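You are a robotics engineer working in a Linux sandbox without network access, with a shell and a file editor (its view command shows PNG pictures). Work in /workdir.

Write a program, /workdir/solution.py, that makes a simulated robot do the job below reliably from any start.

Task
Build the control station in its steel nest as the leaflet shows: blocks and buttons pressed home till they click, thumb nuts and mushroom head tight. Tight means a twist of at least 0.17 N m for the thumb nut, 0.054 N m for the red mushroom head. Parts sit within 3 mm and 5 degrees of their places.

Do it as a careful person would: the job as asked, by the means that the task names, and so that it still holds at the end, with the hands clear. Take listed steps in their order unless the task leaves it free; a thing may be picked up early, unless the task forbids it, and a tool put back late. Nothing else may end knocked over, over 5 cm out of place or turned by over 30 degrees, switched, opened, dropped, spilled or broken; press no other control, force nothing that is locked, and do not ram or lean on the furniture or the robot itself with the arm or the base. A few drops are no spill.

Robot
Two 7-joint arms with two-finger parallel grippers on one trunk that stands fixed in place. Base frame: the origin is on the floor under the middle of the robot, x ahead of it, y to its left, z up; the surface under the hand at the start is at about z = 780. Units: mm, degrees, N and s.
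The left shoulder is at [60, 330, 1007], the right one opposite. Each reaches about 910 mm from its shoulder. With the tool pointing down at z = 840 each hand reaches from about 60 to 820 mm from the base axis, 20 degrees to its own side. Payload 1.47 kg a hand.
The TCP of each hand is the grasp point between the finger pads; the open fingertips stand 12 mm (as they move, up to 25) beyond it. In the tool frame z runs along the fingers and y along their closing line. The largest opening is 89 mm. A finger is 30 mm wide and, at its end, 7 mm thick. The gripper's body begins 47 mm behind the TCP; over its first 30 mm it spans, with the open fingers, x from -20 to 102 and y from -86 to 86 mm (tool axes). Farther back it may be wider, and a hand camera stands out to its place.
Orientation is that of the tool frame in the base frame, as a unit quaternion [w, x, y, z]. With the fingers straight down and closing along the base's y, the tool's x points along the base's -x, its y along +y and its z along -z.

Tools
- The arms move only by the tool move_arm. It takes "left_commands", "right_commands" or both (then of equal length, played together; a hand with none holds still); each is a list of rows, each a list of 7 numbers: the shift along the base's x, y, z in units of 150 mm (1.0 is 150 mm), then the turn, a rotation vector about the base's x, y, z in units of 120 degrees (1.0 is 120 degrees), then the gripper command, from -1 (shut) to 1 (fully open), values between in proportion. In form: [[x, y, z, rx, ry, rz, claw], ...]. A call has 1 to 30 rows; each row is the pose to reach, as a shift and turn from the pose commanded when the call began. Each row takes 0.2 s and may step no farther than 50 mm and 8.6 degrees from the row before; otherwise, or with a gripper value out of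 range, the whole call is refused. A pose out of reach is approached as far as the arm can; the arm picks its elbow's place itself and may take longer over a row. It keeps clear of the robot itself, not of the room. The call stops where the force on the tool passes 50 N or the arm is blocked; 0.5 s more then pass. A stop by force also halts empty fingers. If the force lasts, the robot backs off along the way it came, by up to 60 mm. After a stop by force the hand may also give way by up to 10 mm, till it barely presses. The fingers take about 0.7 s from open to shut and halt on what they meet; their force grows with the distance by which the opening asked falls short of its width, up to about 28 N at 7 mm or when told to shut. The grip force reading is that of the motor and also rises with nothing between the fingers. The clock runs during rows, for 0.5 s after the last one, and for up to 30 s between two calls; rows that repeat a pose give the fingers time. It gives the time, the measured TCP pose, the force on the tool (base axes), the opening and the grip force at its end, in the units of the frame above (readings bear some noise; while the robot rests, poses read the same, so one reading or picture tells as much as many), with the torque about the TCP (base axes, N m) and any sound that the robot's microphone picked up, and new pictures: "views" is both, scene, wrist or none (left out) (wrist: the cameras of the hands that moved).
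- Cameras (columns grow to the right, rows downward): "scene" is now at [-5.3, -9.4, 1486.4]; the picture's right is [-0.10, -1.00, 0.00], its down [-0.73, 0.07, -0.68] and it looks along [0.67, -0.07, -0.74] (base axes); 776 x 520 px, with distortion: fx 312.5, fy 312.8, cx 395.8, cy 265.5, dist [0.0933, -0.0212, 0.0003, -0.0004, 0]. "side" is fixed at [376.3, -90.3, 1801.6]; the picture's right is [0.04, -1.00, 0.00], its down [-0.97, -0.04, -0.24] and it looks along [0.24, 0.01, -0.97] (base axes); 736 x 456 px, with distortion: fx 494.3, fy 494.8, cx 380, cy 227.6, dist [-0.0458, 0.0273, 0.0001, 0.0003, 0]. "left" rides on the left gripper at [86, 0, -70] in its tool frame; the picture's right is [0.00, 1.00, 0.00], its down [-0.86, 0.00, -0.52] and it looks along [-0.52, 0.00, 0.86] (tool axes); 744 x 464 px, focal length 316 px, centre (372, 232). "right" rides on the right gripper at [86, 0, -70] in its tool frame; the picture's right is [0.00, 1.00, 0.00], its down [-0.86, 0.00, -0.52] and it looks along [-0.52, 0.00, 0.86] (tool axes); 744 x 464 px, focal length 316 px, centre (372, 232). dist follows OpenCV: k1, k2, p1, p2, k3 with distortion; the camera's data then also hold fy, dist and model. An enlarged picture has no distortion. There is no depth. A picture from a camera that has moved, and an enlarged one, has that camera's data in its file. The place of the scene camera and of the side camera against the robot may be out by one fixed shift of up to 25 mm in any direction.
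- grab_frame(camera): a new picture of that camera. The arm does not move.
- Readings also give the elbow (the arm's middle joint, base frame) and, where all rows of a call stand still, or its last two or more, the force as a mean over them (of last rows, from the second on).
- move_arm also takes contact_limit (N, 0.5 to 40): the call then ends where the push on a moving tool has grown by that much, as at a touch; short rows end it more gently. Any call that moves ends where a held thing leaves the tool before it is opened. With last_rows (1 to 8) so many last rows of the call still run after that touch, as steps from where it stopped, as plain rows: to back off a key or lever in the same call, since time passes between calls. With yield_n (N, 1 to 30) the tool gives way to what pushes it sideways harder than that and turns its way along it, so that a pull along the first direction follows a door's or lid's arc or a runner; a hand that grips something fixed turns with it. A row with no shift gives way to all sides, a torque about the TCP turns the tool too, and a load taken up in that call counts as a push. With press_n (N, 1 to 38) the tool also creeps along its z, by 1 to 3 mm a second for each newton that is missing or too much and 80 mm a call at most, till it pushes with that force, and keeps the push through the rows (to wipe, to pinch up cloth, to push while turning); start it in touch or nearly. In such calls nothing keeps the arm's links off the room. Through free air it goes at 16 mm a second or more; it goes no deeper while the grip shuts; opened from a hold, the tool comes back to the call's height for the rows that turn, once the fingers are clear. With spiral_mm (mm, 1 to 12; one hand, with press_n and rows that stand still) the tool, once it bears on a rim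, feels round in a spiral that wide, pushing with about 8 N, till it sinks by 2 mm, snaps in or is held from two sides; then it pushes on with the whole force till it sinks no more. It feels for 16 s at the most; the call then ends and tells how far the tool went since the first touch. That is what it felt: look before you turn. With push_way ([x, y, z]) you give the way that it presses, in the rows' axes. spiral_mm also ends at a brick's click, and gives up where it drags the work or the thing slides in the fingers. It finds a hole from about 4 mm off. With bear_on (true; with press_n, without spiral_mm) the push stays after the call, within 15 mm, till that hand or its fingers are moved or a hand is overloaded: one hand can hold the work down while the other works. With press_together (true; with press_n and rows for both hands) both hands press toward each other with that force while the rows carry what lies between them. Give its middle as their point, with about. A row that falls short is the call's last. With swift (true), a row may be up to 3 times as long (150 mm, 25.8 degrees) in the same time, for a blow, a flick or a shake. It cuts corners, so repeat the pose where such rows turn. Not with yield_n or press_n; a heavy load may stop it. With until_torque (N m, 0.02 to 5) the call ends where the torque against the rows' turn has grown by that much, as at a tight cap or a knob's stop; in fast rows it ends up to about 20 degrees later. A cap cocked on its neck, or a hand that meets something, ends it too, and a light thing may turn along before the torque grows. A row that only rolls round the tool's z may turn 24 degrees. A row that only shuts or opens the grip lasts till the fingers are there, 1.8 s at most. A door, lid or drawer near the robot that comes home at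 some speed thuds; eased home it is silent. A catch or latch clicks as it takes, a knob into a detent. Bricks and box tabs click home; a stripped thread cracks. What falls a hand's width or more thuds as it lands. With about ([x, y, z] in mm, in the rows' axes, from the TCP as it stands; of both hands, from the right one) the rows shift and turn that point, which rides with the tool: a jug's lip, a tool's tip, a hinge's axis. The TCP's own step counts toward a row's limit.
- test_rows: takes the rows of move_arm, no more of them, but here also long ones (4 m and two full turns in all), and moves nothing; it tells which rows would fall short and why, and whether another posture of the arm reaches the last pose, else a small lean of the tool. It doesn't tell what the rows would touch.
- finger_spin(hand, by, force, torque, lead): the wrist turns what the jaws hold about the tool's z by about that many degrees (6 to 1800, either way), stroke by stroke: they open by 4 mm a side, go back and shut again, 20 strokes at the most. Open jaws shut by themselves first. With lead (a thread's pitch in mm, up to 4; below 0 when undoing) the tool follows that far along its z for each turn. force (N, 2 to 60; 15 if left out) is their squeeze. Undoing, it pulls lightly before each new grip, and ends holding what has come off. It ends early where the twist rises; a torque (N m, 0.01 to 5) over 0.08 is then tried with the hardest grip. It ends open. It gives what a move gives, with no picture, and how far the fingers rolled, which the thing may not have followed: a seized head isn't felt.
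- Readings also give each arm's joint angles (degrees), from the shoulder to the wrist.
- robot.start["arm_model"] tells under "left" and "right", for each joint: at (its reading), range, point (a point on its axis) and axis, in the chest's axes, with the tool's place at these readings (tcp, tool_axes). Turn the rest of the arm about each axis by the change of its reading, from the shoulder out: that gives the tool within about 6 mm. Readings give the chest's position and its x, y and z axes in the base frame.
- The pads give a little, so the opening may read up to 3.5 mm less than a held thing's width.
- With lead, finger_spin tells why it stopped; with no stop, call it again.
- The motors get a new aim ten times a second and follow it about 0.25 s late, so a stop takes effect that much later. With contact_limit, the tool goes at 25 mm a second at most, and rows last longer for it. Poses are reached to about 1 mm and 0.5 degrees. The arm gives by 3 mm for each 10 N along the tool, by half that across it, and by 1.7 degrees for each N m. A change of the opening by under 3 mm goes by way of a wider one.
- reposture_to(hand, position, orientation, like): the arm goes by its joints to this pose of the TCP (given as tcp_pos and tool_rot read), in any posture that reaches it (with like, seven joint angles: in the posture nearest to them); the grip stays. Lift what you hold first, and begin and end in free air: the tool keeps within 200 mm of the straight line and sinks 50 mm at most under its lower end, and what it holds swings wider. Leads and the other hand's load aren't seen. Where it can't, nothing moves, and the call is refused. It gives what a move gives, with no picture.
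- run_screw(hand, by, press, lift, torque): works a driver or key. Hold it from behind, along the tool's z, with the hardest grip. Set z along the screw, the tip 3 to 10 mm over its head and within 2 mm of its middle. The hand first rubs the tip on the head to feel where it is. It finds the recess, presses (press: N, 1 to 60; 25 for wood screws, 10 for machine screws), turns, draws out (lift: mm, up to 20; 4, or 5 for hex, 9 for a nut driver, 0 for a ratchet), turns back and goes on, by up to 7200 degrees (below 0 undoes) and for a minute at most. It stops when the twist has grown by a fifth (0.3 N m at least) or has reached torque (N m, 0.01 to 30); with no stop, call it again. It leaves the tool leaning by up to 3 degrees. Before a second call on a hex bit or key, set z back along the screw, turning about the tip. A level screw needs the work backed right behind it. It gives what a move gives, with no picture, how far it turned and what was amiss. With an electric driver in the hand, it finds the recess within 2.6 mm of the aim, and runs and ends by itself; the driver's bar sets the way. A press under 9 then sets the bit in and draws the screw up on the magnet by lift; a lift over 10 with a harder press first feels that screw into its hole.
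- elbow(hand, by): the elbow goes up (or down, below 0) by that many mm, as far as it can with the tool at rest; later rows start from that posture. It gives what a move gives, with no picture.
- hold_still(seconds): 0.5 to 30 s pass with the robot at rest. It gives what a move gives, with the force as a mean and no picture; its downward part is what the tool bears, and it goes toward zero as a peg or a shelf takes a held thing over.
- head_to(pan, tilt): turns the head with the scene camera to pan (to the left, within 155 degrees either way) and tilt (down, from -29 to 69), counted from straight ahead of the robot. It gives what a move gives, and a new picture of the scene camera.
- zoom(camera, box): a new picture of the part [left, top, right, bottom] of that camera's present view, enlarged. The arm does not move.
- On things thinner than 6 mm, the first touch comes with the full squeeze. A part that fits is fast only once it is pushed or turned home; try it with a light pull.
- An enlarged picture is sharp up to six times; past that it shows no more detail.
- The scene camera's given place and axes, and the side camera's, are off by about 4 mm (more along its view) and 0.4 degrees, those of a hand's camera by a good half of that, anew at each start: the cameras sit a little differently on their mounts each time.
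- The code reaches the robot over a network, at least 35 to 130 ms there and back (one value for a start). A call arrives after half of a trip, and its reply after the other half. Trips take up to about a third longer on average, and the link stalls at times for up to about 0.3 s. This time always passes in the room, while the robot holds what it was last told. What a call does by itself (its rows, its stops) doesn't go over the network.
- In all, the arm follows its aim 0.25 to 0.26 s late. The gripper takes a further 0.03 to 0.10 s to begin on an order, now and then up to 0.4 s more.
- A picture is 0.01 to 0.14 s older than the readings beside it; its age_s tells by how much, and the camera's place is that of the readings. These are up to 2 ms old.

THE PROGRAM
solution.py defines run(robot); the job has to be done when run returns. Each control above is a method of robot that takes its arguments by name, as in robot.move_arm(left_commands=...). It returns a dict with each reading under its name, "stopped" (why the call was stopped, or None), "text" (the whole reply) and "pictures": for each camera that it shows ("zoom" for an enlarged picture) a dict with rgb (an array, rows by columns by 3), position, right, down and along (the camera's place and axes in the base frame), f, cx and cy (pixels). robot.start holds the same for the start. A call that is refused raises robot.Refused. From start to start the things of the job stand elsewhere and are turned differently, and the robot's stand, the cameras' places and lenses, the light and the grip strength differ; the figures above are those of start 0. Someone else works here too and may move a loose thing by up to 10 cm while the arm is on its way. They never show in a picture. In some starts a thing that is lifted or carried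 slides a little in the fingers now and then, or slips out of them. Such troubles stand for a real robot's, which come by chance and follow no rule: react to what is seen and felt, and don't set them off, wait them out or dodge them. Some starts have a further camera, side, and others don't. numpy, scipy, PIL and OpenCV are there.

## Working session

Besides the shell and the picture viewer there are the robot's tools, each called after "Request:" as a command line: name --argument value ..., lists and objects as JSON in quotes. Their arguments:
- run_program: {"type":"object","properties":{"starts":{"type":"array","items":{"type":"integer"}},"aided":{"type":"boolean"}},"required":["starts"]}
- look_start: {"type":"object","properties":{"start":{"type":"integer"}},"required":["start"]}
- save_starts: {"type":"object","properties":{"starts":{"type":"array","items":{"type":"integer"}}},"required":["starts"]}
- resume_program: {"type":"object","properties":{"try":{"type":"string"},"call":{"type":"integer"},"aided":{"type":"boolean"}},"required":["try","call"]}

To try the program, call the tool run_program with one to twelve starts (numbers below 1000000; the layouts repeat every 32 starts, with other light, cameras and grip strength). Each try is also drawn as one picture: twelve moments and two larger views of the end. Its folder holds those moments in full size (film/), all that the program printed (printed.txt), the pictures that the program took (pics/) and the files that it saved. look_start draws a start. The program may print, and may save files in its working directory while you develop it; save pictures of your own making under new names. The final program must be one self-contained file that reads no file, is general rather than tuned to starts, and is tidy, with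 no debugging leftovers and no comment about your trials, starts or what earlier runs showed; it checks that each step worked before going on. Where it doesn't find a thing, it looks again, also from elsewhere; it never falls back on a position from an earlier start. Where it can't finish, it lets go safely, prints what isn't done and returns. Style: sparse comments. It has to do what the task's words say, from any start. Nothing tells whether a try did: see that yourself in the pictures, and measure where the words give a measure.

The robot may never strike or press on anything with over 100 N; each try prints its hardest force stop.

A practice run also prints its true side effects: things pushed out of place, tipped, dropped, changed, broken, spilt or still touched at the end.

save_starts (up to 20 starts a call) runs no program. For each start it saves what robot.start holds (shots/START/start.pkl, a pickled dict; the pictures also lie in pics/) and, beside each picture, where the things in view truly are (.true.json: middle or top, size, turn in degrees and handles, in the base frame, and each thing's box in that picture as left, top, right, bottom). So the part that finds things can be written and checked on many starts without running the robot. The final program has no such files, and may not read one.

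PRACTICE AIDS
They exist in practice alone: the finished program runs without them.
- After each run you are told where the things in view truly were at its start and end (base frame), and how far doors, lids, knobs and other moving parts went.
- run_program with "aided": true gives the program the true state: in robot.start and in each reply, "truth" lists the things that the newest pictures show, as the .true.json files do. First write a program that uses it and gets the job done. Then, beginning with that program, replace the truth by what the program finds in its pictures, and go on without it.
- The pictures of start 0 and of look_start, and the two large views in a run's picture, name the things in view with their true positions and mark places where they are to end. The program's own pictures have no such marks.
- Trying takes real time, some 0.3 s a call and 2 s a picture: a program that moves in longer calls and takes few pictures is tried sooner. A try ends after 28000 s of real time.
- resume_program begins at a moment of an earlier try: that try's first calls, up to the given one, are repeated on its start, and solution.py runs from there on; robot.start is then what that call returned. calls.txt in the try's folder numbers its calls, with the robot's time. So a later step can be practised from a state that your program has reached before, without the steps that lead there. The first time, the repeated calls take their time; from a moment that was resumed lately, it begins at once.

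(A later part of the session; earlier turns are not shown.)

```bash
cd /workdir && sed -n 1061,1500p solution.py
```

```text
        """Fits for the likeliest places, till enough of them are certain."""
        rough, found = [], []
        for rest, floor in product(rests, floors):
            taken = [thing for thing in self.things if thing.shape not in TRAYS and shape not in TRAYS
                     and (floor == floors[0] or not thing.shape.large)]
            for pose in overhead.proposals(shape, rest, floor, count, taken):
                thing = Thing(shape, pose)
                rough.append(fit(thing, showing(thing, overhead.views, 8 if shape.large else 4), (6, 6, 3, 1, 1, 10),
                                 self.around(thing), (12, 8, 5, 3, 2) if shape.large else (5, 3, 2)))
        for thing in sorted(filter(self.has_room, rough), key=lambda thing: -thing.score)[:2 if shape.large else 7]:
            certain = [other for other in found if other.score > CERTAIN and self.has_room(other)]
            if len(certain) < self.missing().count(shape) and not any(thing.meets(other) for other in certain):
                thing = self.best_turned(thing, thing.views)
                if not thing.level and thing.cloud[:, 2].min() < self.floor(thing.middle) - 2.5:
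                    thing.score -= 0.15
                found.append(thing)
        return found

    def admit(self, found, least):
        for thing in sorted(found, key=lambda thing: -thing.score):
            refuted = any(thing.shape is other.shape and thing.meets(other) for other in self.refuted)
            wanted = thing.shape in self.missing() and thing not in self.things
            if wanted and thing.score > (CERTAIN if refuted else least) and self.has_room(thing):
                (self.fixed if thing.shape in FIXTURES else self.loose).append(thing)
        self.tidy()

    def review(self, views):
        """Refits what the views show, and forgets loose parts that are gone from their places."""
        for thing in self.loose + self.fixed * (not self.built):
            others = self.around(thing)
            seen = [view for view in showing(thing, views, 8 if thing.shape.large else 5)
                    if view.outline(thing, others)[2] > 0.6]
            if len(seen) > 1:
                found = self.refined(thing, seen, others)
                if found.score > DOUBTFUL:
                    thing.adopt(found)
                elif thing in self.loose:
                    self.loose.remove(thing)

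    def search(self, views, area, attitude=STANDING, least=SURE):
        """Looks for all that is missing, and gives the candidates; fallen and leaning things may be on the work."""
        overhead, found = Overhead(views, *area), []
        floors = [self.height + z for z in {STANDING: (2,), FALLEN: (2, 20, 62), LEANING: (2, 16)}[attitude]]
        for group in ([NEST, BOX, COVER], TRAYS, PARTS[2:]):
            for shape in dict.fromkeys(shape for shape in self.missing() if shape in group):
                rests = {STANDING: shape.rests[:1], FALLEN: shape.rests, LEANING: LEANS}[attitude]
                count = 2 if shape.large else 16 if attitude == STANDING else 3
                found += self.candidates(shape, overhead, rests, floors, count)
            self.admit(found, least)
        return found

    def tidy(self):
        """Drops the stereo points that belong to known things."""
        count = len(self.clutter)
        for thing in self.things:
            low = self.clutter[:, 2] < thing.cloud[:, 2].max() + (12 if thing.shape in TRAYS else 50)
            self.clutter = self.clutter[~(low & thing.covers(self.clutter, 13 if thing.shape.large else 8))]
        if len(self.clutter) < count:
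            self.clutter = without_strays(self.clutter)

    def heaps(self):
        cells = ((self.clutter[:, :2] + 1000) // 10).astype(int).clip(0, 199)
        taken = np.zeros((200, 200), bool)
        taken[tuple(cells.T)] = True
        labels = ndimage.label(taken, np.ones((3, 3)))[0][tuple(cells.T)]
        return sorted((self.clutter[labels == label] for label in np.unique(labels)), key=len)

    def map_out(self, views, far_views):
        """Maps the clutter, without the specks that seem to float, and the bare bench."""
        points = np.vstack([solid_points(views, self.height + 15), solid_points(far_views, self.height + 50)])
        self.clutter = without_strays(points[(points[:, 0] < 1000) & (abs(points[:, 1]) < 800)])
        self.tidy()
        solid = [heap for heap in self.heaps() if len(heap) > 30 or heap[:, 2].min() < self.height + 90]
        self.clutter = np.vstack([self.clutter[:0], *solid])
        overhead = Overhead(views, *WORK_AREA)
        room = overhead.CELL * ndimage.distance_transform_edt(overhead.layer(WOOD, self.height) > 0.7)
        self.bare = np.dstack([overhead.grid, room])[::5, ::5].reshape(-1, 3)

    def lumps(self):
        """The middles of the heaps of clutter that could be a small part."""
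        return [heap.mean(0) for heap in self.heaps() if len(heap) > 12 and np.ptp(heap, axis=0).max() < 60
                and heap[:, 2].max() < self.height + 55 and heap[:, 0].min() < 820]


# ---------------------------------------------------------------- grips and paths

HOVER, LEAST_GAP = 55, 0.8


class Grip:
    """A way to hold a shape, given by the pose of the pads' ends in the shape's frame."""

    def __init__(self, ends, width, play, cost):
        self.pose = ends @ Pose([0, 0, -tip_reach(width)])
        self.width, self.opening, self.cost = width, width + play, cost
        self.centred = not ends.p[:2].any() and ends.tilt > 149


def grips(width, turns, asides, heights, leans=(0, 12, 22, 30), plays=(12, 7), cost=0):
    """Grips from above in all combinations; the earlier a choice is listed, the better."""
    return [Grip(tool_pose(about_z(turn % 180) @ [aside, 0, height], turn, lean), width, play,
                 cost + abs(aside - asides[0]) / np.ptp(asides) * 2 + 1.5 * heights.index(height) + lean / 8 + k / 2)
            for turn, aside, height, lean, (k, play) in product(turns, asides, heights, leans, enumerate(plays))]


def righting_grips(width, turns, point):
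    """Grips round a point: slanted to give a fallen part a quarter turn, or square to move it as it lies."""
    slanted, square = (58, 66, -24, -32, 148, 156), (90, -90, 112, -68)
    return [Grip(tool_pose(point, turn, lean) @ Pose([aside, 0, depth]), width, play, 10 + abs(aside) / 7 - depth / 4)
            for turn, lean, aside, depth, play in product(turns, slanted + square, (0, -7, 7), (7, 3), (12, 7))]


def endwise_grips(shape):
    """Grips on the top and the foot of a fallen part."""
    length, sides = shape.high[2], (0, 90) if shape.symmetry else (0,)
    frames = [upright([0, 0, length / 2], side) @ Pose(R=rot(ON_SIDE)) for side in sides]
    return [Grip(frame @ tool_pose([aside, 0, -depth], turn, lean), length, 8, 12 + abs(aside) / 7 - depth / 4)
            for frame, turn, lean, aside, depth in product(frames, (0, 180), (0, 22), (0, -9, 9), (6, 2, -2))]


GRIPS = {BOX: grips(56, (0, 180), (0, -20, 20, -40, 40), (13, 18, 23.5), (0, 12, 22), plays=(16, 8)),
         COVER: grips(56, (0, 180), (0, -20, 20, -40, 40), (6, 12, 15.5, 19), (0, 12, 22), plays=(16, 8)),
         GLAND: grips(20, (0, 180), (9, 12, 0), (6, 11.5, 15)) + righting_grips(20, (0, 180), (0, 0, 10))
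         + grips(32, (90, 270), (0, -8, 8), (6, 11.5), cost=14),
         NUT: grips(24, (0,), (0, -7, 7), (5, 8, 11.5)) + endwise_grips(NUT)
         + righting_grips(24, (0,), (0, 0, 12)) + righting_grips(24, (0,), (0, 0, 4)),
         MUSHROOM: grips(40, (0,), (0, -7, 7), (7, 11.5)) + righting_grips(40, (0,), (0, 0, 13)),
         **{shape: grips(29, (0,), (0, -8, 8), (13.5, 16, 9)) + righting_grips(29, (0,), (0, 0, 16))
            + endwise_grips(shape) for shape in BUTTONS.values()},
         **{shape: grips(20, (90,), (0, -6, 6, -12, 12), (16, 21, 25)) + righting_grips(20, (90,), (0, 0, 18))
            + grips(BLOCK_LENGTHS[colour], (0,), (0, -8, 8), (16, 21, 25), cost=1) + endwise_grips(shape)
            + righting_grips(BLOCK_LENGTHS[colour], (0,), (0, 0, 18)) for colour, shape in BLOCKS.items()}}
FINGERTIPS = [Grip(tool_pose([0, 0, MUSHROOM.high[2] + lean / 7], 0, lean), 0, 0, lean / 4) for lean in (0, 12)]


def slanted_pose(point, heading, lean):
    """The open hand on its side, reaching toward heading with its lower fingertip at the point."""
    side = np.sign(lean)
    return tool_pose(point, heading + 90 * side) @ Pose(R=rot([lean, 0, 0])) @ Pose([0, -52 * side, -11.5])


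@lru_cache(None)
def spins(shape):
    count = shape.symmetry or 24
    return [Pose(R=about_z(360 * k / count)) for k in range(count)]


def hand_boxes(opening, width):
    """Low and high corners, in the tool frame, of one side of the hand as it closes from opening to width."""
    tip, half = tip_reach(width), opening / 2
    boxes = vec((-15, 15, width / 2, half + 8, tip), (-8, 8, width / 2, half + 14, tip - 10),
                (-14, 14, 0, half + 16, tip - 38), (-14, 14, 0, half + 52, tip - 55),
                (-28, 28, 0, 56 + opening / 3, -45), (0, 103, 0, 22, -55), (-55, 55, 0, 60, -77))
    return np.c_[boxes[:, [0, 2]], np.full(len(boxes), -250)], boxes[:, [1, 3, 4]]


def gap(points, low, high):
    outside = np.maximum(np.maximum(low - points[:, None], points[:, None] - high), 0)
    return np.sqrt((outside ** 2).sum(-1).min(initial=1e4))


class Room:
    """The obstacles as they are now, but for the things at hand."""

    def __init__(self, bench, *without):
        self.bench, self.points = bench, bench.obstacles(without)
        self.tree = KDTree(self.points[:, :2])

    def near(self, pose, radius):
        return self.points[self.tree.query_ball_point(pose.p[:2], radius)]

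    def for_hand(self, tool, opening, width):
        low, high = hand_boxes(opening, width)
        rise = np.minimum(low * tool.R[2], high * tool.R[2])
        lowest = tool.p[2] + (rise[:, 0] + rise[:, 2] - high[:, 1] * abs(tool.R[2, 1])).min()
        over_floor = lowest - self.bench.floor(tool.p)
        if over_floor < LEAST_GAP:
            return over_floor
        points = self.near(tool, 135 + 150 * np.hypot(*tool.R[2, :2]))
        local = tool.inverse()(points[points[:, 2] > lowest - 15])
        local[:, 1] = abs(local[:, 1])
        slim = (local[:, 0] < 30) & (local[:, 0] > -30) & (local[:, 1] < high[0, 1] + 25)
        return min(gap(local[slim | (local[:, 2] < -15)], low, high), over_floor, 15)

    def for_load(self, shape, pose):
        points = self.near(Pose(pose(shape.middle)), shape.radius + 20)
        return gap(pose.inverse()(points), shape.low, shape.high)

    def for_arm(self, arm, tool):
        if arm.held:
            return min(self.for_hand(tool, arm.width, arm.width), self.for_load(arm.held.shape, tool @ arm.held.pose))
        return self.for_hand(tool, max(arm.claw, arm.width), min(arm.claw, arm.width))

    def lifted(self, arm, tool):
        return next((tool.raised(z) for z in range(0, 200, 10) if self.for_arm(arm, tool.raised(z)) > 8), tool)

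    def crowding(self, tool, grip):
        """How tight it is for the hand here, and on its way down."""
        room = self.for_hand(tool, grip.opening, grip.width)
        if room > LEAST_GAP and tool.R[2, 2] > -0.99:
            room = min(room, *[self.for_hand(tool.raised(z), grip.opening, grip.width) for z in (15, 35)])
        return max(0, 6 / room - 1) if room > LEAST_GAP else np.inf


def effort(arm, tool):
    """The arm's strain here and on its way down; the fingers must point downward and close along the level."""
    if abs(tool.R[2, 1]) > 0.45 or tool.R[2, 2] > -0.3:
        return np.inf
    return max(arm.strain(tool), arm.strain(tool.raised(HOVER)))


class Site:
    """A pose of a shape, with the best spin of each grip there."""

    def __init__(self, room, shape, pose):
        self.room, self.shape, self.pose, self.known = room, shape, pose, {}

    def best(self, arm, grip):
        if (arm, grip) not in self.known:
            tools = [(self.pose @ spin @ grip.pose, spin) for spin in spins(self.shape)]
            found = np.inf, None
            for cost, tool, spin in sorted(((effort(arm, tool), tool, spin) for tool, spin in tools), key=first):
                if cost < found[0] - 0.3:
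                    found = min(found, (cost + self.room.crowding(tool, grip), spin), key=first)
            self.known[arm, grip] = found
        return self.known[arm, grip]


class Transfer:
    def __init__(self, cost, arm, grip, source, goal):
        self.cost, self.arm, self.grip = cost, arm, grip
        self.pick_spin, self.goal_spin = source.best(arm, grip)[1], goal.best(arm, grip)[1]
        self.goal = goal.pose @ self.goal_spin


def best_transfer(arms, source, goal, limit=np.inf):
    found = None
    for grip in sorted(GRIPS[source.shape], key=lambda grip: grip.cost):
        for arm in arms:
            cost = grip.cost + 2 * arm.tried[grip]
            for site in (source, goal):
                cost += site.best(arm, grip)[0] if cost < limit else 0
            if cost < limit:
                found, limit = Transfer(cost, arm, grip, source, goal), cost
    return found


def free_spots(room, shape, near, rests):
    """Poses on bare bench, the handiest first."""
    bare = room.bench.bare
    bare = bare[bare[:, 2] > min(shape.radius, 40) + 6]
    spare = np.minimum(bare[:, 2] + 15, room.tree.query(bare[:, :2])[0]) - min(shape.radius, 40)
    merit = np.linalg.norm(bare[:, :2] - near[:2], axis=1) - 6 * spare.clip(max=50) + 2 * (400 - bare[:, 0]).clip(0)
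    chosen = []
    for x, y, _ in bare[spare > 15][np.argsort(merit[spare > 15])]:
        if all(np.hypot(x - a, y - b) > 55 for a, b in chosen):
            chosen.append((x, y))
            for rest, yaw in product(rests, (90, 0, 45, 135, 270, 180) if shape.symmetry or rests[0][2, 2] < 1 else (0,)):
                pose = upright([x, y, room.bench.height], yaw) @ shape.resting(rest)
                if room.for_load(shape, pose) > 12:
                    yield pose


def route(arm, room, goal):
    """Way points to the goal, as low as keeps the hand and its load clear."""
    start = arm.aim

    def drawn_in(pose):
        out = (pose.p - arm.shoulder) * [1, 1, 0]
        return pose.shifted(-unit(out) * np.clip(np.linalg.norm(out) - 520, 0, 160))

    hanging = start.p[2] - (start @ arm.held.pose)(arm.held.shape.cloud)[:, 2].min() if arm.held else 26
    reach = max(WRIST_REACH, arm.posture(start)[0], arm.posture(goal)[0]) + 4
    options = []
    for z in max(room.bench.height + 44 + hanging, min(start.p[2], goal.p[2])) + vec(0, 15, 30, 50, 75, 110, 160):
        up, over = start.at_height(max(z, start.p[2])), goal.at_height(max(z, goal.p[2]))
        for ways in ([up, over], [up, drawn_in(up), drawn_in(over), over]):
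            poses = arm.path(ways, 20, 10)[len(arm.path([up], 20, 10)) - 1:]
            if all(arm.posture(pose)[0] < reach for pose in poses):
                options.append((min(room.for_arm(arm, pose) for pose in poses), ways + [goal]))
                if options[-1][0] > 12:
                    return options[-1][1]
    gap_left, ways = max(options, key=first, default=(0, None))
    if gap_left < LEAST_GAP:
        raise Trouble("there is no clear way")
    return ways


# ---------------------------------------------------------------- the job

class Step:
    """A part's seat on its base; it meets the base at entry over that seat, and a thread begins at thread."""

    def __init__(self, shape, base, offset, entry, hover=42, push=8, click=False, thread=0, pitch=0, torque=0, claw=0):
        self.shape, self.base, self.offset, self.entry, self.hover = shape, base, offset, entry, hover
        self.push, self.click, self.thread, self.pitch, self.torque = push, click, thread, pitch, torque
        self.claw, self.part, self.progress, self.done = claw, None, 0, False

    def seat(self, bench):
        return bench.placed(self.base).pose @ self.offset


def leaflet():
    return [Step(BOX, NEST, Pose([0, 0, 10]), 8),
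            *[Step(BLOCKS[colour], BOX, Pose([x, 0, 4]), 7, push=15, click=True) for colour, x in PLACES.items()],
            *[Step(GLAND, BOX, upright([104.5 * end, 0, 10], 90 - 90 * end), 20, push=6) for end in (1, -1)],
            Step(COVER, BOX, Pose([0, 0, 30]), 17, hover=48),
            *[Step(NUT, COVER, Pose([x, 0, 22]), 14, push=3, thread=6, pitch=1, torque=0.18) for x in STUDS],
            *[Step(BUTTONS[colour], COVER, Pose([x, 0, 12]), 10, push=14, click=True) for colour, x in PLACES.items()],
            # Only just gripped: a firm hand on the head would work the actuator out of its catch.
            Step(MUSHROOM, BUTTONS[RED], Pose([0, 0, 28]), 13, push=1.5, thread=7.5, pitch=1.25, torque=0.1, claw=38.6)]


SURVEY_BOX = 140, 0, 604, 289
STATIONS = [((560, 480, 320), -90, 0), ((560, 300, 320), -90, 0), ((530, 130, 320), -90, 0), ((470, 130, 260), 15, -20),
            ((530, 150, 320), 90, 0), ((560, 350, 320), 90, 0), ((480, 380, 260), 45, -20)]
FAR_STATIONS = [((480, 380, 300), 40, -48), ((480, 130, 300), 10, -48)]
FEEL_AROUND = np.vstack([radius * rim(1, 0.5)[start::step, :2] for radius, start, step in ((0.8, 0, 3), (1.6, 1, 2), (2.4, 0, 1))])
TORQUE_NOISE, COLLAR_TOP, FINGER_OVERHANG = 0.09, 24, 4


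class Scout:
    """Moves the hands about, and keeps the map of the bench up to date."""

    def __init__(self, robot):
        self.bench, self.leads, self.sounds = Bench(), [], []
        self.arms = [Arm(robot, name, self.sounds) for name in ("left", "right")]

    def park(self, arm):
        if not arm.pose.near(arm.rest, 10, 10):
            arm.move(*route(arm, Room(self.bench), arm.rest))
            if arm.elbow_aside > 60 or arm.wrist_flipped:
                arm.take_posture(arm.rest)

    def go(self, arm, goal):
        for other in self.arms:
            if other is not arm:
                self.park(other)
        if arm.wrist_flipped and not arm.held:
            arm.move(arm.aim.at_height(arm.rest.p[2]))
            attempt("turning the hand", arm.take_posture, arm.rest)
        room = Room(self.bench)
        arm.move(*route(arm, room, room.lifted(arm, goal)), step=20 if arm.held else 45)
        if arm.elbow_aside > 150:
            arm.lift_elbow()

    def stereo_views(self, arm, pose):
        arm.claw, views = FULL_OPENING, []
        for side in (-1, 1):
            self.go(arm, pose.shifted(side * pose.R @ CAMERA.R @ [26, 14, 0]))
            views.append(arm.view(SURVEY_BOX))
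        return views

    def tour(self, shift=(0, 0, 0)):
        """Pairs of views down on the bench, and across it."""
        views, far_views = [], []
        for arm in self.arms:
            for stations, taken in ((STATIONS, views), (FAR_STATIONS, far_views)):
                for (x, y, z), yaw, lean in stations:
                    place = vec(x, y * arm.side, self.bench.height + z) + shift
                    taken += self.stereo_views(arm, tool_pose(place, yaw * arm.side, lean))
        return views, far_views

    def finger_close_up(self, arm):
        """Calibrates the camera on the first picture that shows the fingers clearly, or else on the clearest."""
        tries = []
        for x, yaw in product((430, 520), (-50, 50, -90)):
            self.go(arm, tool_pose([x, 250 * arm.side, self.bench.height + 150], yaw * arm.side))
            view = arm.look(arm.pose(vec(*product((-15, 15), (-59, 59), (-22, 14)))), margin=18)
            view.fingers = Thing(finger_shape(FULL_OPENING), view.tool)
            tries.append((calibrate_on_fingers(view), view, arm.lens.mount))
            if tries[-1][0] > 0.83:
                break
        _, view, arm.lens.mount = max(tries, key=first)
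        return view

    def get_ready(self):
        bench = self.bench
        for arm in self.arms:
            arm.grip(FULL_OPENING)
            arm.take_posture(arm.rest)
        close_ups = [self.finger_close_up(arm) for arm in self.arms]
        views, far_views = self.tour()
        for arm in self.arms:
            balance(arm.lens, [view for view in views if view.lens is arm.lens])
        bench.search(views, WORK_AREA)
        for rough, reaches in ((True, (6, 4, 3, 2, 1.5)), (False, (2, 1.5, 1))):
            level = [bench.laid(thing) for thing in bench.things
                     if thing.shape not in TRAYS and (rough or thing.level)]
            bench.height += calibrate(close_ups, views, level, reaches)
            bench.review(views)
        self.take_stock(views, far_views)

    def take_stock(self, views, far_views):
        self.bench.search(views, WORK_AREA)
        self.bench.map_out(views, far_views)
        self.leads = self.bench.lumps()[-5:]

    def look_around(self, point):
        arm = min(self.arms, key=lambda arm: np.linalg.norm(point - arm.shoulder))
        out = (point - arm.shoulder) * [1, 1, 0]
        place = arm.shoulder + unit(out) * np.clip(np.linalg.norm(out) - 30, 350, 580)
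        place[0], place[2] = max(place[0], 340), self.bench.height + 250
        return [view for turn in (-60, 60) for view in self.stereo_views(arm, tool_pose(place, bearing(out) + turn))]

    def lose(self, part):
        """Takes a part off the map, and keeps its place as a lead."""
        for group in (self.bench.loose, self.bench.built):
            if part in group:
                group.remove(part)
        self.leads.append(part.middle)

    def find(self, shape):
        """Follows up the leads on all that is missing, and if need be tours the bench again from other places."""
        bench = self.bench
        for shift in ((-40, 0, -30), (20, 0, 30), None):
            guesses = []
            while self.leads and bench.missing():
                point = self.leads.pop()
                views = self.look_around(point)
                bench.review(views)
                for attitude in (STANDING, FALLEN, LEANING):
                    guesses += bench.search(views, (point[:2] - 170, point[:2] + 170), attitude, CERTAIN)
            bench.admit(guesses, SURE)
            self.leads.clear()
            if any(thing.shape is shape for thing in bench.loose + bench.fixed):
                return
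            if shift:
                views, far_views = self.tour(shift)
                bench.review(views)
                self.take_stock(views, far_views)
                self.leads += [thing.middle for thing in bench.built[:1]]
        raise Trouble(f"the {shape.name} was not found")


class Handler(Scout):
    """Picks parts up and puts them down."""

    def confirm(self, arm, part):
        """Refits the part in a close picture."""
```

```bash
cd /workdir && sed -n 1501,1950p solution.py
```

```text
        view, others = arm.look(part.cloud, margin=25), self.bench.around(part)
        found = self.bench.refined(part, [view] + part.views[:4] * (not part.level), others)
        if judge(found, [view], others)[0] < CERTAIN:
            found = best([self.bench.refined(part, [view], others), self.bench.best_turned(part, [view])])
        if found.score < SURE:
            self.bench.refuted.append(part)
            self.lose(part)
            raise Trouble("it is not where it was")
        part.adopt(found)

    def sight_load(self, arm, view):
        """Updates where the part sits in the fingers; True if the picture shows it clearly."""
        shape, pose, axes = arm.held.shape, view.tool @ arm.held.pose, about_z(tool_yaw(view.tool))
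        found = fit(Thing(shape, pose), [view], (1.5, 0.5, 0.05, 0.05, 0.05, 1), (), (2.5, 1.5, 1, 0.7), axes)
        if not found.pose.near(pose, 0.5, 1) or not 0 < arm.held.edge_score < found.edge_score + 0.1:
            starts = [nudged(pose, np.r_[0, 0, -drop, turn * axes[:, 1]], view.tool([0, 0, 15]))
                      for drop, turn in product((0, 4), (0, -10, 10))]
            free = [fit(Thing(shape, start), [view], (3, 0.5, 3, 2, 8, 1), (), axes=axes) for start in starts]
            found = plainer(found, max(free, key=lambda thing: thing.edge_score))
        if found.edge_score > SURE:
            arm.held.pose, arm.held.edge_score = view.tool.inverse() @ found.pose, found.edge_score
        view.loads.append(Thing(shape, view.tool @ arm.held.pose))
        return found.edge_score > SURE

    def pick(self, part, transfer, claw):
        arm, grip = transfer.arm, transfer.grip
        planned = part.pose @ transfer.pick_spin @ grip.pose
        arm.claw = grip.opening
        self.go(arm, planned.raised(HOVER))
        self.confirm(arm, part)
        pose = part.pose @ transfer.pick_spin
        tool = pose @ grip.pose
        if not tool.near(planned, 12, 15) or effort(arm, tool) + Room(self.bench, part).crowding(tool, grip) == np.inf:
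            raise Trouble("it needs another grip")
        arm.settle(tool.raised(HOVER - 10), 0.8, 2)
        if arm.feel(tool, 4) and not arm.pose.near(tool, 3, 3):
            self.lose(part)
            raise Trouble("something is in the way of the fingers")
        if not arm.pose.near(tool, 1.5, 2):
            arm.feel(tool, 4)
        arm.grip(0)
        if abs(arm.width - grip.width + 1) > 3.5:
            self.lose(part)
            raise Trouble("the fingers missed it")
        if claw:
            arm.grip(grip.opening)
            arm.grip(claw)
        self.lose(part)
        arm.held = Thing(part.shape, grip.pose.inverse())
        arm.held.pose.p[::2] = arm.pose.inverse()(pose.p)[::2]
        if not self.sight_load(arm, arm.look(part.cloud)) or arm.feel(arm.aim.raised(22), 10):
            self.lose(self.let_go(arm))
            raise Trouble("the fingers have no good hold")

    def let_go(self, arm, play=7):
        part, arm.held = arm.load, None
        arm.grip(arm.width + play)
        return part

    def put_down(self, arm, pose):
        self.go(arm, pose.raised(HOVER) @ arm.held.pose.inverse())
        clear = self.sight_load(arm, arm.look(arm.load.cloud))
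        tool = pose @ arm.held.pose.inverse()
        arm.feel(tool.raised(-5 - FINGER_OVERHANG), 3)
        early = arm.pose.p[2] - tool.p[2]
        if early > 12 and not arm.tried[arm.held]:
            arm.tried[arm.held] += 1
            self.bench.bare[np.linalg.norm(self.bench.bare[:, :2] - pose.p[:2], axis=1) < 60, 2] = 0
            raise Trouble("the spot is taken")
        part = self.bench.laid(self.let_go(arm))
        self.bench.loose.append(part)
        if early > 4 or not clear:
            self.lose(part)
        arm.move(arm.aim.raised(HOVER), step=20)

    def empty_hands(self):
        for arm in self.arms:
            if arm.held and arm.claw:
                arm.grip(0)
            if arm.held and arm.width < 10:
                self.lose(self.let_go(arm))
            elif arm.held:
                room, shape, hold = Room(self.bench), arm.held.shape, arm.held.pose.inverse()
                rests = [max(shape.rests, key=lambda rest: rest[2] @ arm.load.pose.R[2])]
                poses = (spot @ spin for spot in free_spots(room, shape, arm.pose.p, rests) for spin in spins(shape))
                fitting = (pose for pose in poses if effort(arm, pose @ hold) < 2 and room.for_arm(arm, pose @ hold) > 1)
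                self.put_down(arm, next(fitting, self.bench.laid(arm.load).pose))
            elif arm.claw == 0:
                arm.grip(arm.width + 8)

    def relay(self, part, seat=None):
        """A move to a free spot: upright and in reach of the seat, or else lying so that it can be stood up."""
        def sites(rests, most):
            spots = islice(free_spots(room, shape, near, rests), most)
            return [Site(room, shape, spot.raised(FINGER_OVERHANG * fallen)) for spot in spots]

        room, shape, fallen = Room(self.bench, part), part.shape, part.pose.tilt > 45
        near = vec(450, part.pose.p[1]) if fallen else (part.pose.p + seat.p) / 2 if seat else part.pose.p
        source, stands, stops = Site(room, shape, part.pose), sites(shape.rests[:1], 30 if fallen else 60), []
        if part.pose.tilt < 135:
            stops += product(stands, [[Site(room, shape, seat)] if seat and not fallen else []])
        if fallen:
            stops += product(sites([rest for rest in shape.rests if abs(rest[2, 2]) < 0.5], 72), [stands[:12]])
        for stop, onward in stops:
            there = best_transfer(self.arms, source, stop, 24)
            if there and (not onward or any(best_transfer(self.arms, stop, site, 20 if fallen else 9) for site in onward)):
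                return there
        return None

    def plan(self, shape, seat):
        """The next move: a part to its seat, or to a spot from where it can get there, or a neighbour out of its way."""
        parts, moves = [thing for thing in self.bench.loose if thing.shape is shape], []
        for part in parts:
            room = Room(self.bench, part)
            ends = Site(room, shape, part.pose), Site(room, shape, seat)
            direct = best_transfer(self.arms, *ends, 14) if part.pose.tilt < 45 else None
            relay = None if direct and direct.cost < 9 else self.relay(part, seat)
            moves += [(move.cost + 5 * (move is relay), part, move, move is direct) for move in (direct, relay) if move]
        if moves:
            return min(moves, key=first)[1:]
        centres = vec(seat.p, *[part.middle for part in parts])
        for distance, other in sorted(((gap(other.cloud, centres, centres), other) for other in self.bench.loose), key=first):
            relay = distance < 60 and other not in parts and self.relay(other)
            if relay:
                return other, relay, False
        for part in parts:
            self.bench.refuted.append(part)
            self.lose(part)
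        raise Trouble("no hand can get hold of it")


class Fitter(Handler):
    """Puts the parts in their places."""

    def sight_seat(self, step, views):
        base = self.bench.placed(step.base)
        found = fit(base, views, (1.5, 1.5, 0.05, 0.05, 0.05, 0.3), self.bench.around(base), (4, 2.5, 1.5, 1, 0.7))
        return (found if found.edge_score > SURE else base).pose @ step.offset

    def feel_in(self, arm, step, seat):
        """Slides the part about under a light push till it sinks in; True if it did."""
        push = min(3, step.push)
        arm.press(push, rows=6)
        for offset in FEEL_AROUND:
            miss = arm.load.pose.p - seat.p
            if miss[2] < step.entry - 2.8:
                return True
            caught = miss[2] < step.entry - 1.5 or np.linalg.norm(arm.force[:2]) > 5
            arm.press(push, rows=3, slide=0.15 * arm.force[:2] if caught else np.clip(offset - miss[:2], -2, 2))
        return False

    def enter(self, arm, step, transfer):
        """Brings the held part over its seat and lowers it in; gives the seat as seen from close by."""
        def tool(height):
            return (seat @ transfer.goal_spin).raised(height) @ arm.held.pose.inverse()

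        def sight():
            views.append(arm.look(arm.load.cloud, window))
            if not self.sight_load(arm, views[-1]):
                raise Trouble("it sits badly in the fingers")
            return self.sight_seat(step, views)

        seat, views, aside = step.seat(self.bench), [], min(70, step.shape.radius + 12)
        window = self.bench.placed(step.base).cloud
        window = window[np.linalg.norm(window - seat.p, axis=1) < step.shape.radius + 35]
        self.go(arm, min((tool(step.hover) @ Pose([0, y, 0]) for y in (-aside, aside)), key=arm.strain))
        seat = sight()
        for _ in range(2):
            if effort(arm, tool(step.thread)) + Room(self.bench).crowding(tool(step.thread), transfer.grip) == np.inf:
                raise Trouble("it cannot be put in with this hold")
            arm.move(tool(step.hover))
            if arm.feel(tool(step.entry + 5), 10) and not arm.pose.near(tool(step.entry + 5), 5, 5):
                raise Trouble("something is in its way")
            seat = sight()
            arm.settle(tool(step.entry + 3))
            if self.feel_in(arm, step, seat):
                return seat
            arm.move(tool(step.entry + 8), step=15)
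            seat = sight()
        raise Trouble("it does not go in")

    def push_home(self, arm, step, seat, clicks):
        for push in (step.push, step.push + 10 * step.click, step.push + 18 * step.click):
            arm.press(push, rows=8)
            down = arm.load.pose.p[2] - seat.p[2] < step.thread + 2.5
            if self.sounds.count("snap") > clicks if step.click else down:
                return
        arm.press(1)
        if not step.click or not arm.feel(arm.aim.raised(8), 5) or not down:
            arm.feel(arm.aim.raised(step.entry + 5), 10)
            if arm.stopped:
                self.lose(self.let_go(arm))
            raise Trouble("it does not go home")

    def seated(self, step, part, views, height):
        """The part as the views show it, if that is at this height over its seat."""
        seat, others = step.seat(self.bench).raised(height), self.bench.around(part)
        expected = min((seat @ spin for spin in spins(step.shape)), key=lambda pose: np.linalg.norm(pose.R - part.pose.R))
        found = fit(Thing(step.shape, expected), views, (1, 1, 0.3, 0.3, 0.3, 1), others, (2.5, 1.5, 1))
        return found if found.score > DOUBTFUL and found.pose.near(expected, 2.8, 4) else None

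    def verify(self, arm, step, part, height=0):
        arm.move(arm.aim.raised(50), step=20)
        return (self.seated(step, part, [arm.look(part.cloud, margin=40)], height)
                or self.seated(step, part, self.look_around(part.middle), height))

    def install(self, arm, step, transfer):
        clicks = self.sounds.count("snap")
        self.push_home(arm, step, self.enter(arm, step, transfer), clicks)
        part = self.let_go(arm, transfer.grip.opening - transfer.grip.width)
        step.part = self.verify(arm, step, part, step.thread) or (part if step.click else None)
        if step.part is None:
            self.lose(part)
            raise Trouble("it is not in its place")
        self.bench.built.append(step.part)
        step.progress, step.done = 0, not step.thread


class Builder(Fitter):
    """Tightens the threaded parts, and works through the leaflet."""

    def __init__(self, robot):
        super().__init__(robot)
        self.steps = leaflet()

    @property
    def popped(self):
        return self.sounds[-1:] == ["pop"]

    def prepare_stroke(self, step, choice, most=300):
        """Brings the hand that can best turn the part over it; gives the arm, grip, first tool pose and angle of a stroke."""
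        room, place, strokes = Room(self.bench, step.part), step.seat(self.bench).p, []
        for arm, grip in product(self.arms, [grip for grip in choice if grip.centred and grip.cost < 4]):
            yaws = bearing(place - arm.shoulder) + 180 + np.arange(145, -146, -10)
            tools = [upright(place, yaw) @ grip.pose for yaw in yaws]
            costs = [max(effort(arm, tool), room.crowding(tool, grip) - 6) for tool in tools]
            for free, run_of in groupby(zip(costs, yaws), key=lambda pair: pair[0] < np.inf):
                own_costs, own_yaws = zip(*run_of)
                if free and len(own_yaws) > 4:
                    cost = 60 / len(own_yaws) + np.mean(own_costs) + grip.cost + arm.tried[step]
                    strokes.append((cost + arm.pose.near(arm.rest, 10, 10), arm, grip, own_yaws[0], own_yaws[-1]))
        if not strokes:
            raise Trouble("no hand can turn it")
        _, arm, grip, start, end = min(strokes, key=first)
        span = min(start - end, most, 300 if grip.pose.tilt > 179 else 240)
        # A short stroke is made with the fingers across the station, where it gives way most easily.
        across, middle = self.bench.placed(COVER).pose.yaw + 15, (start + end + span) / 2
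        yaw = min(np.arange(end + span, start + 1, 5), key=lambda yaw: abs(wrap(yaw - across, 180)) + abs(yaw - middle) / 3)
        tool = upright(step.part.pose.p * [1, 1, 0] + place * UP, yaw) @ grip.pose
        arm.claw = grip.opening
        self.go(arm, tool.raised(step.thread + 30))
        return arm, grip, tool, span

    def tighten(self, arm, step, most):
        """Turns on in small steps; True as soon as the readings leave no doubt that it is tight."""
        twists = []
        for _ in range(int(most / 2.5)):
            arm.turn(2.5, step.part.middle)
            twists.append(arm.torque[2])
            if any(np.mean(twists[-n:]) - TORQUE_NOISE / np.sqrt(n) > step.torque for n in range(1, len(twists) + 1)):
                return True
            if len(twists) > 11 and np.mean(twists[-12:]) < 0.3 * step.torque:
                break
        return False

    def check_down(self, arm, step, tight):
        """Looks whether the part is at the end of its thread."""
        down = self.verify(arm, step, step.part)
        if down:
            step.part.adopt(down)
            step.progress = max(step.progress, 0.7)
        elif any(self.verify(arm, step, step.part, height) for height in (step.thread, step.thread / 2)):
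            step.progress = min(step.progress, 0.3)
        else:
            self.lose(step.part)
            step.part = None
        if not (down and tight):
            arm.tried[step] += 1
            raise Trouble("it is not tight")

    def screw_nut(self, step):
        """Turns the nut down its thread stroke by stroke, and the last bit gently."""
        arm, grip, tool, span = self.prepare_stroke(step, GRIPS[step.shape])
        needed, about, felt, tight = 360 * step.thread / step.pitch, step.part.middle, False, False
        for count in range(int((needed + 1440) / span)):
            arm.settle(tool.raised(max(0, step.thread * (1 - step.progress) - 0.5)), 0.6, 2)
            arm.grip(0)
            if abs(arm.width - grip.width) > 4:
                break
            tight = felt and self.tighten(arm, step, min(100, span))
            if tight:
                break
            if not felt:
                if count == 0:
                    arm.press(step.push, rows=4)
                arm.turn(span, about, until_torque=0.62 * step.torque)
            stroke = (tool_yaw(tool) - tool_yaw(arm.pose) + 10) % 360 - 10
            step.progress += stroke / needed
            felt = not felt and step.progress > (0.6 if "torque" in arm.stopped else 1.25)
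            arm.grip(grip.opening)
            arm.turn(-max(stroke, 1), about)
        arm.grip(grip.opening)
        self.check_down(arm, step, tight)
        step.done = True

    def spin_head(self, step):
        """Spins the head down under the shut fingertips, which slip where a grip would lever the actuator out."""
        arm, _, tool, span = self.prepare_stroke(step, FINGERTIPS)
        heights, push = [step.thread + 1], step.push
        while len(heights) < 45 and push < 5 and not self.popped:
            arm.settle(tool.raised(heights[-1] + 2.5), 0.6, 2)
            arm.press(push)
            arm.turn(span, step.part.middle, press_n=push, push_way=[0, 0, -1])
            heights.append(arm.pose.p[2] - tool.p[2])
            arm.move(arm.aim.raised(8))
            if len(heights) > 3 and min(heights[:-2]) - min(heights[-2:]) < 0.3:
                if heights[-1] < 1.4:
                    break
                push += 0.4
            arm.turn(-span, step.part.middle)
        step.progress = 0.9 if self.popped else 1
        arm.move(arm.aim.raised(25), step=10)

    def nip_head(self, step):
        """Tightens the head in one short stroke, with a light grip that centres itself."""
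        arm, grip, tool, _ = self.prepare_stroke(step, GRIPS[step.shape], 60)
        seen = self.seated(step, step.part, [arm.look(step.part.cloud, margin=40)], 0) or step.part
        tool, about = tool.shifted((seen.middle - step.part.middle) * [1, 1, 0]), seen.middle
        step.part.adopt(seen)
        arm.settle(tool.raised(1), 1)
        arm.grip(grip.width + 5)
        arm.settle(tool.raised(1))
        arm.ease_shut(grip.width - 3.8 - min(arm.tried[step], 6) / 2, rows=20)
        if step.progress > 1:
            arm.turn(-15, about, step=8)
            arm.ease_shut(arm.claw, rows=4)
        arm.turn(48, about, step=8, until_torque=step.torque)
        tight = "torque" in arm.stopped
        # The stop backs the wrist off a little, so that twist is made up again.
        arm.ease_shut(arm.claw, rows=4)
        arm.turn(16, about)
        arm.grip(grip.opening)
        step.progress = 1 + (tight and self.popped)
        if self.popped:
            return arm.move(arm.aim.raised(40), step=20)
        self.check_down(arm, step, tight)
        step.done = not self.popped

    def collar_reaches(self, step):
        """Ways for a hand on its side to the actuator's collar, the best first."""
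        collar = (step.seat(self.bench) @ step.offset.inverse())([0, 0, COLLAR_TOP + 2])
        if step.part:
            collar[:2] = step.part.pose.p[:2]
        room = Room(self.bench, self.bench.placed(step.base), step.part)
        across, reaches = self.bench.placed(COVER).pose.yaw + 90, []
        for arm, back, aside, lean in product(self.arms, (0, 180), (0, -15, 15, -30, 30), (72, -72)):
            heading = across + back + aside
            inside = slanted_pose(collar, heading, lean).shifted(-8 * about_z(heading)[:, 0])
            outside = inside.shifted(-35 * about_z(heading)[:, 0])
            way = [outside.at_height(arm.rest.p[2]), outside.raised(100), outside.raised(50), outside, inside]
            gap_left = min(room.for_hand(pose, FULL_OPENING, FULL_OPENING) for pose in way)
            stretch, twist, bend = arm.posture(inside)
            cost = arm.strain(inside) + abs(aside) / 30 + abs(twist) / 60 + abs(bend - 75) / 40 + abs(stretch - 440) / 100
            if gap_left > LEAST_GAP and 260 < stretch < 580 and cost < np.inf:
                reaches.append((cost + 12 / gap_left + 3 * arm.tried[back, aside, lean], arm, way, (back, aside, lean)))
        return sorted(reaches, key=first)

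    def press_collar(self, step):
        """Clicks the actuator home again, with one fingertip on its collar."""
        print("stop actuator: it has come out of its catch")
        for arm in self.arms:
            self.park(arm)
        for _, arm, (above, *_, outside, inside), choice in self.collar_reaches(step):
            arm.tried[choice] += 1
            arm.grip(FULL_OPENING)
            if attempt("turning the hand", arm.take_posture, above) and arm.reaches(outside, inside, inside.raised(-25)):
                break
        else:
            raise Trouble("no hand can reach the loose actuator")
        try:
            arm.settle(outside.raised(60), 1.5)
            if arm.feel(outside, 4) or not arm.pose.near(outside, 6, 3):
                raise Trouble("something is in the way of the hand")
            arm.settle(outside)
            arm.feel(inside, 2.5)
            touch = arm.pose.shifted(0.5 * unit(outside.p - inside.p))
            for depth in (8, 14, 18, 22, 25):
                if self.popped and arm.force[2] < 20:
                    arm.move(touch.raised(-depth), step=4)
            arm.move(touch.shifted(1.5 * unit(outside.p - inside.p)).raised(-4), step=4)
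            arm.move(outside, step=8)
        finally:
            arm.move(arm.aim.at_height(above.p[2]))
            arm.take_posture(arm.rest)
        if self.popped:
            raise Trouble("the actuator did not click home again")

    def advance(self, step):
        self.empty_hands()
        if step.shape is MUSHROOM and self.popped:
            return self.press_collar(step)
        if step.part:
            return (self.screw_nut if step.shape is NUT else self.spin_head if step.progress < 1 else self.nip_head)(step)
        self.find(step.shape)
        part, transfer, direct = self.plan(step.shape, step.seat(self.bench).raised(step.thread))
        transfer.arm.tried[transfer.grip] += 1
        self.pick(part, transfer, step.claw * direct)
        if direct:
            step.claw = max(0, step.claw - 0.6)
            self.install(transfer.arm, step, transfer)
        else:
            self.put_down(transfer.arm, transfer.goal)
        transfer.arm.tried[transfer.grip] -= 1

    def build(self):
        self.get_ready()
        self.find(NEST)
        for step in self.steps:
            for _ in range(40 if step.shape is MUSHROOM else 16):
                if not step.done:
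                    attempt(step.shape.name, self.advance, step)
            if not step.done:
                break

    def stand_clear(self):
        self.empty_hands()
        for arm in self.arms:
            self.park(arm)


def attempt(what, action, *arguments):
    try:
        action(*arguments)
        return True
    except Trouble as trouble:
        print(f"{what}: {trouble}")
        return False


def run(robot):
    builder = Builder(robot)
    attempt("looking over the bench", builder.build)
    for _ in range(3):
        if attempt("standing clear", builder.stand_clear):
            break
    left = [step.shape.name for step in builder.steps if not step.done]
    print("Not done: " + ", ".join(left) if left else "The control station is built.")
```

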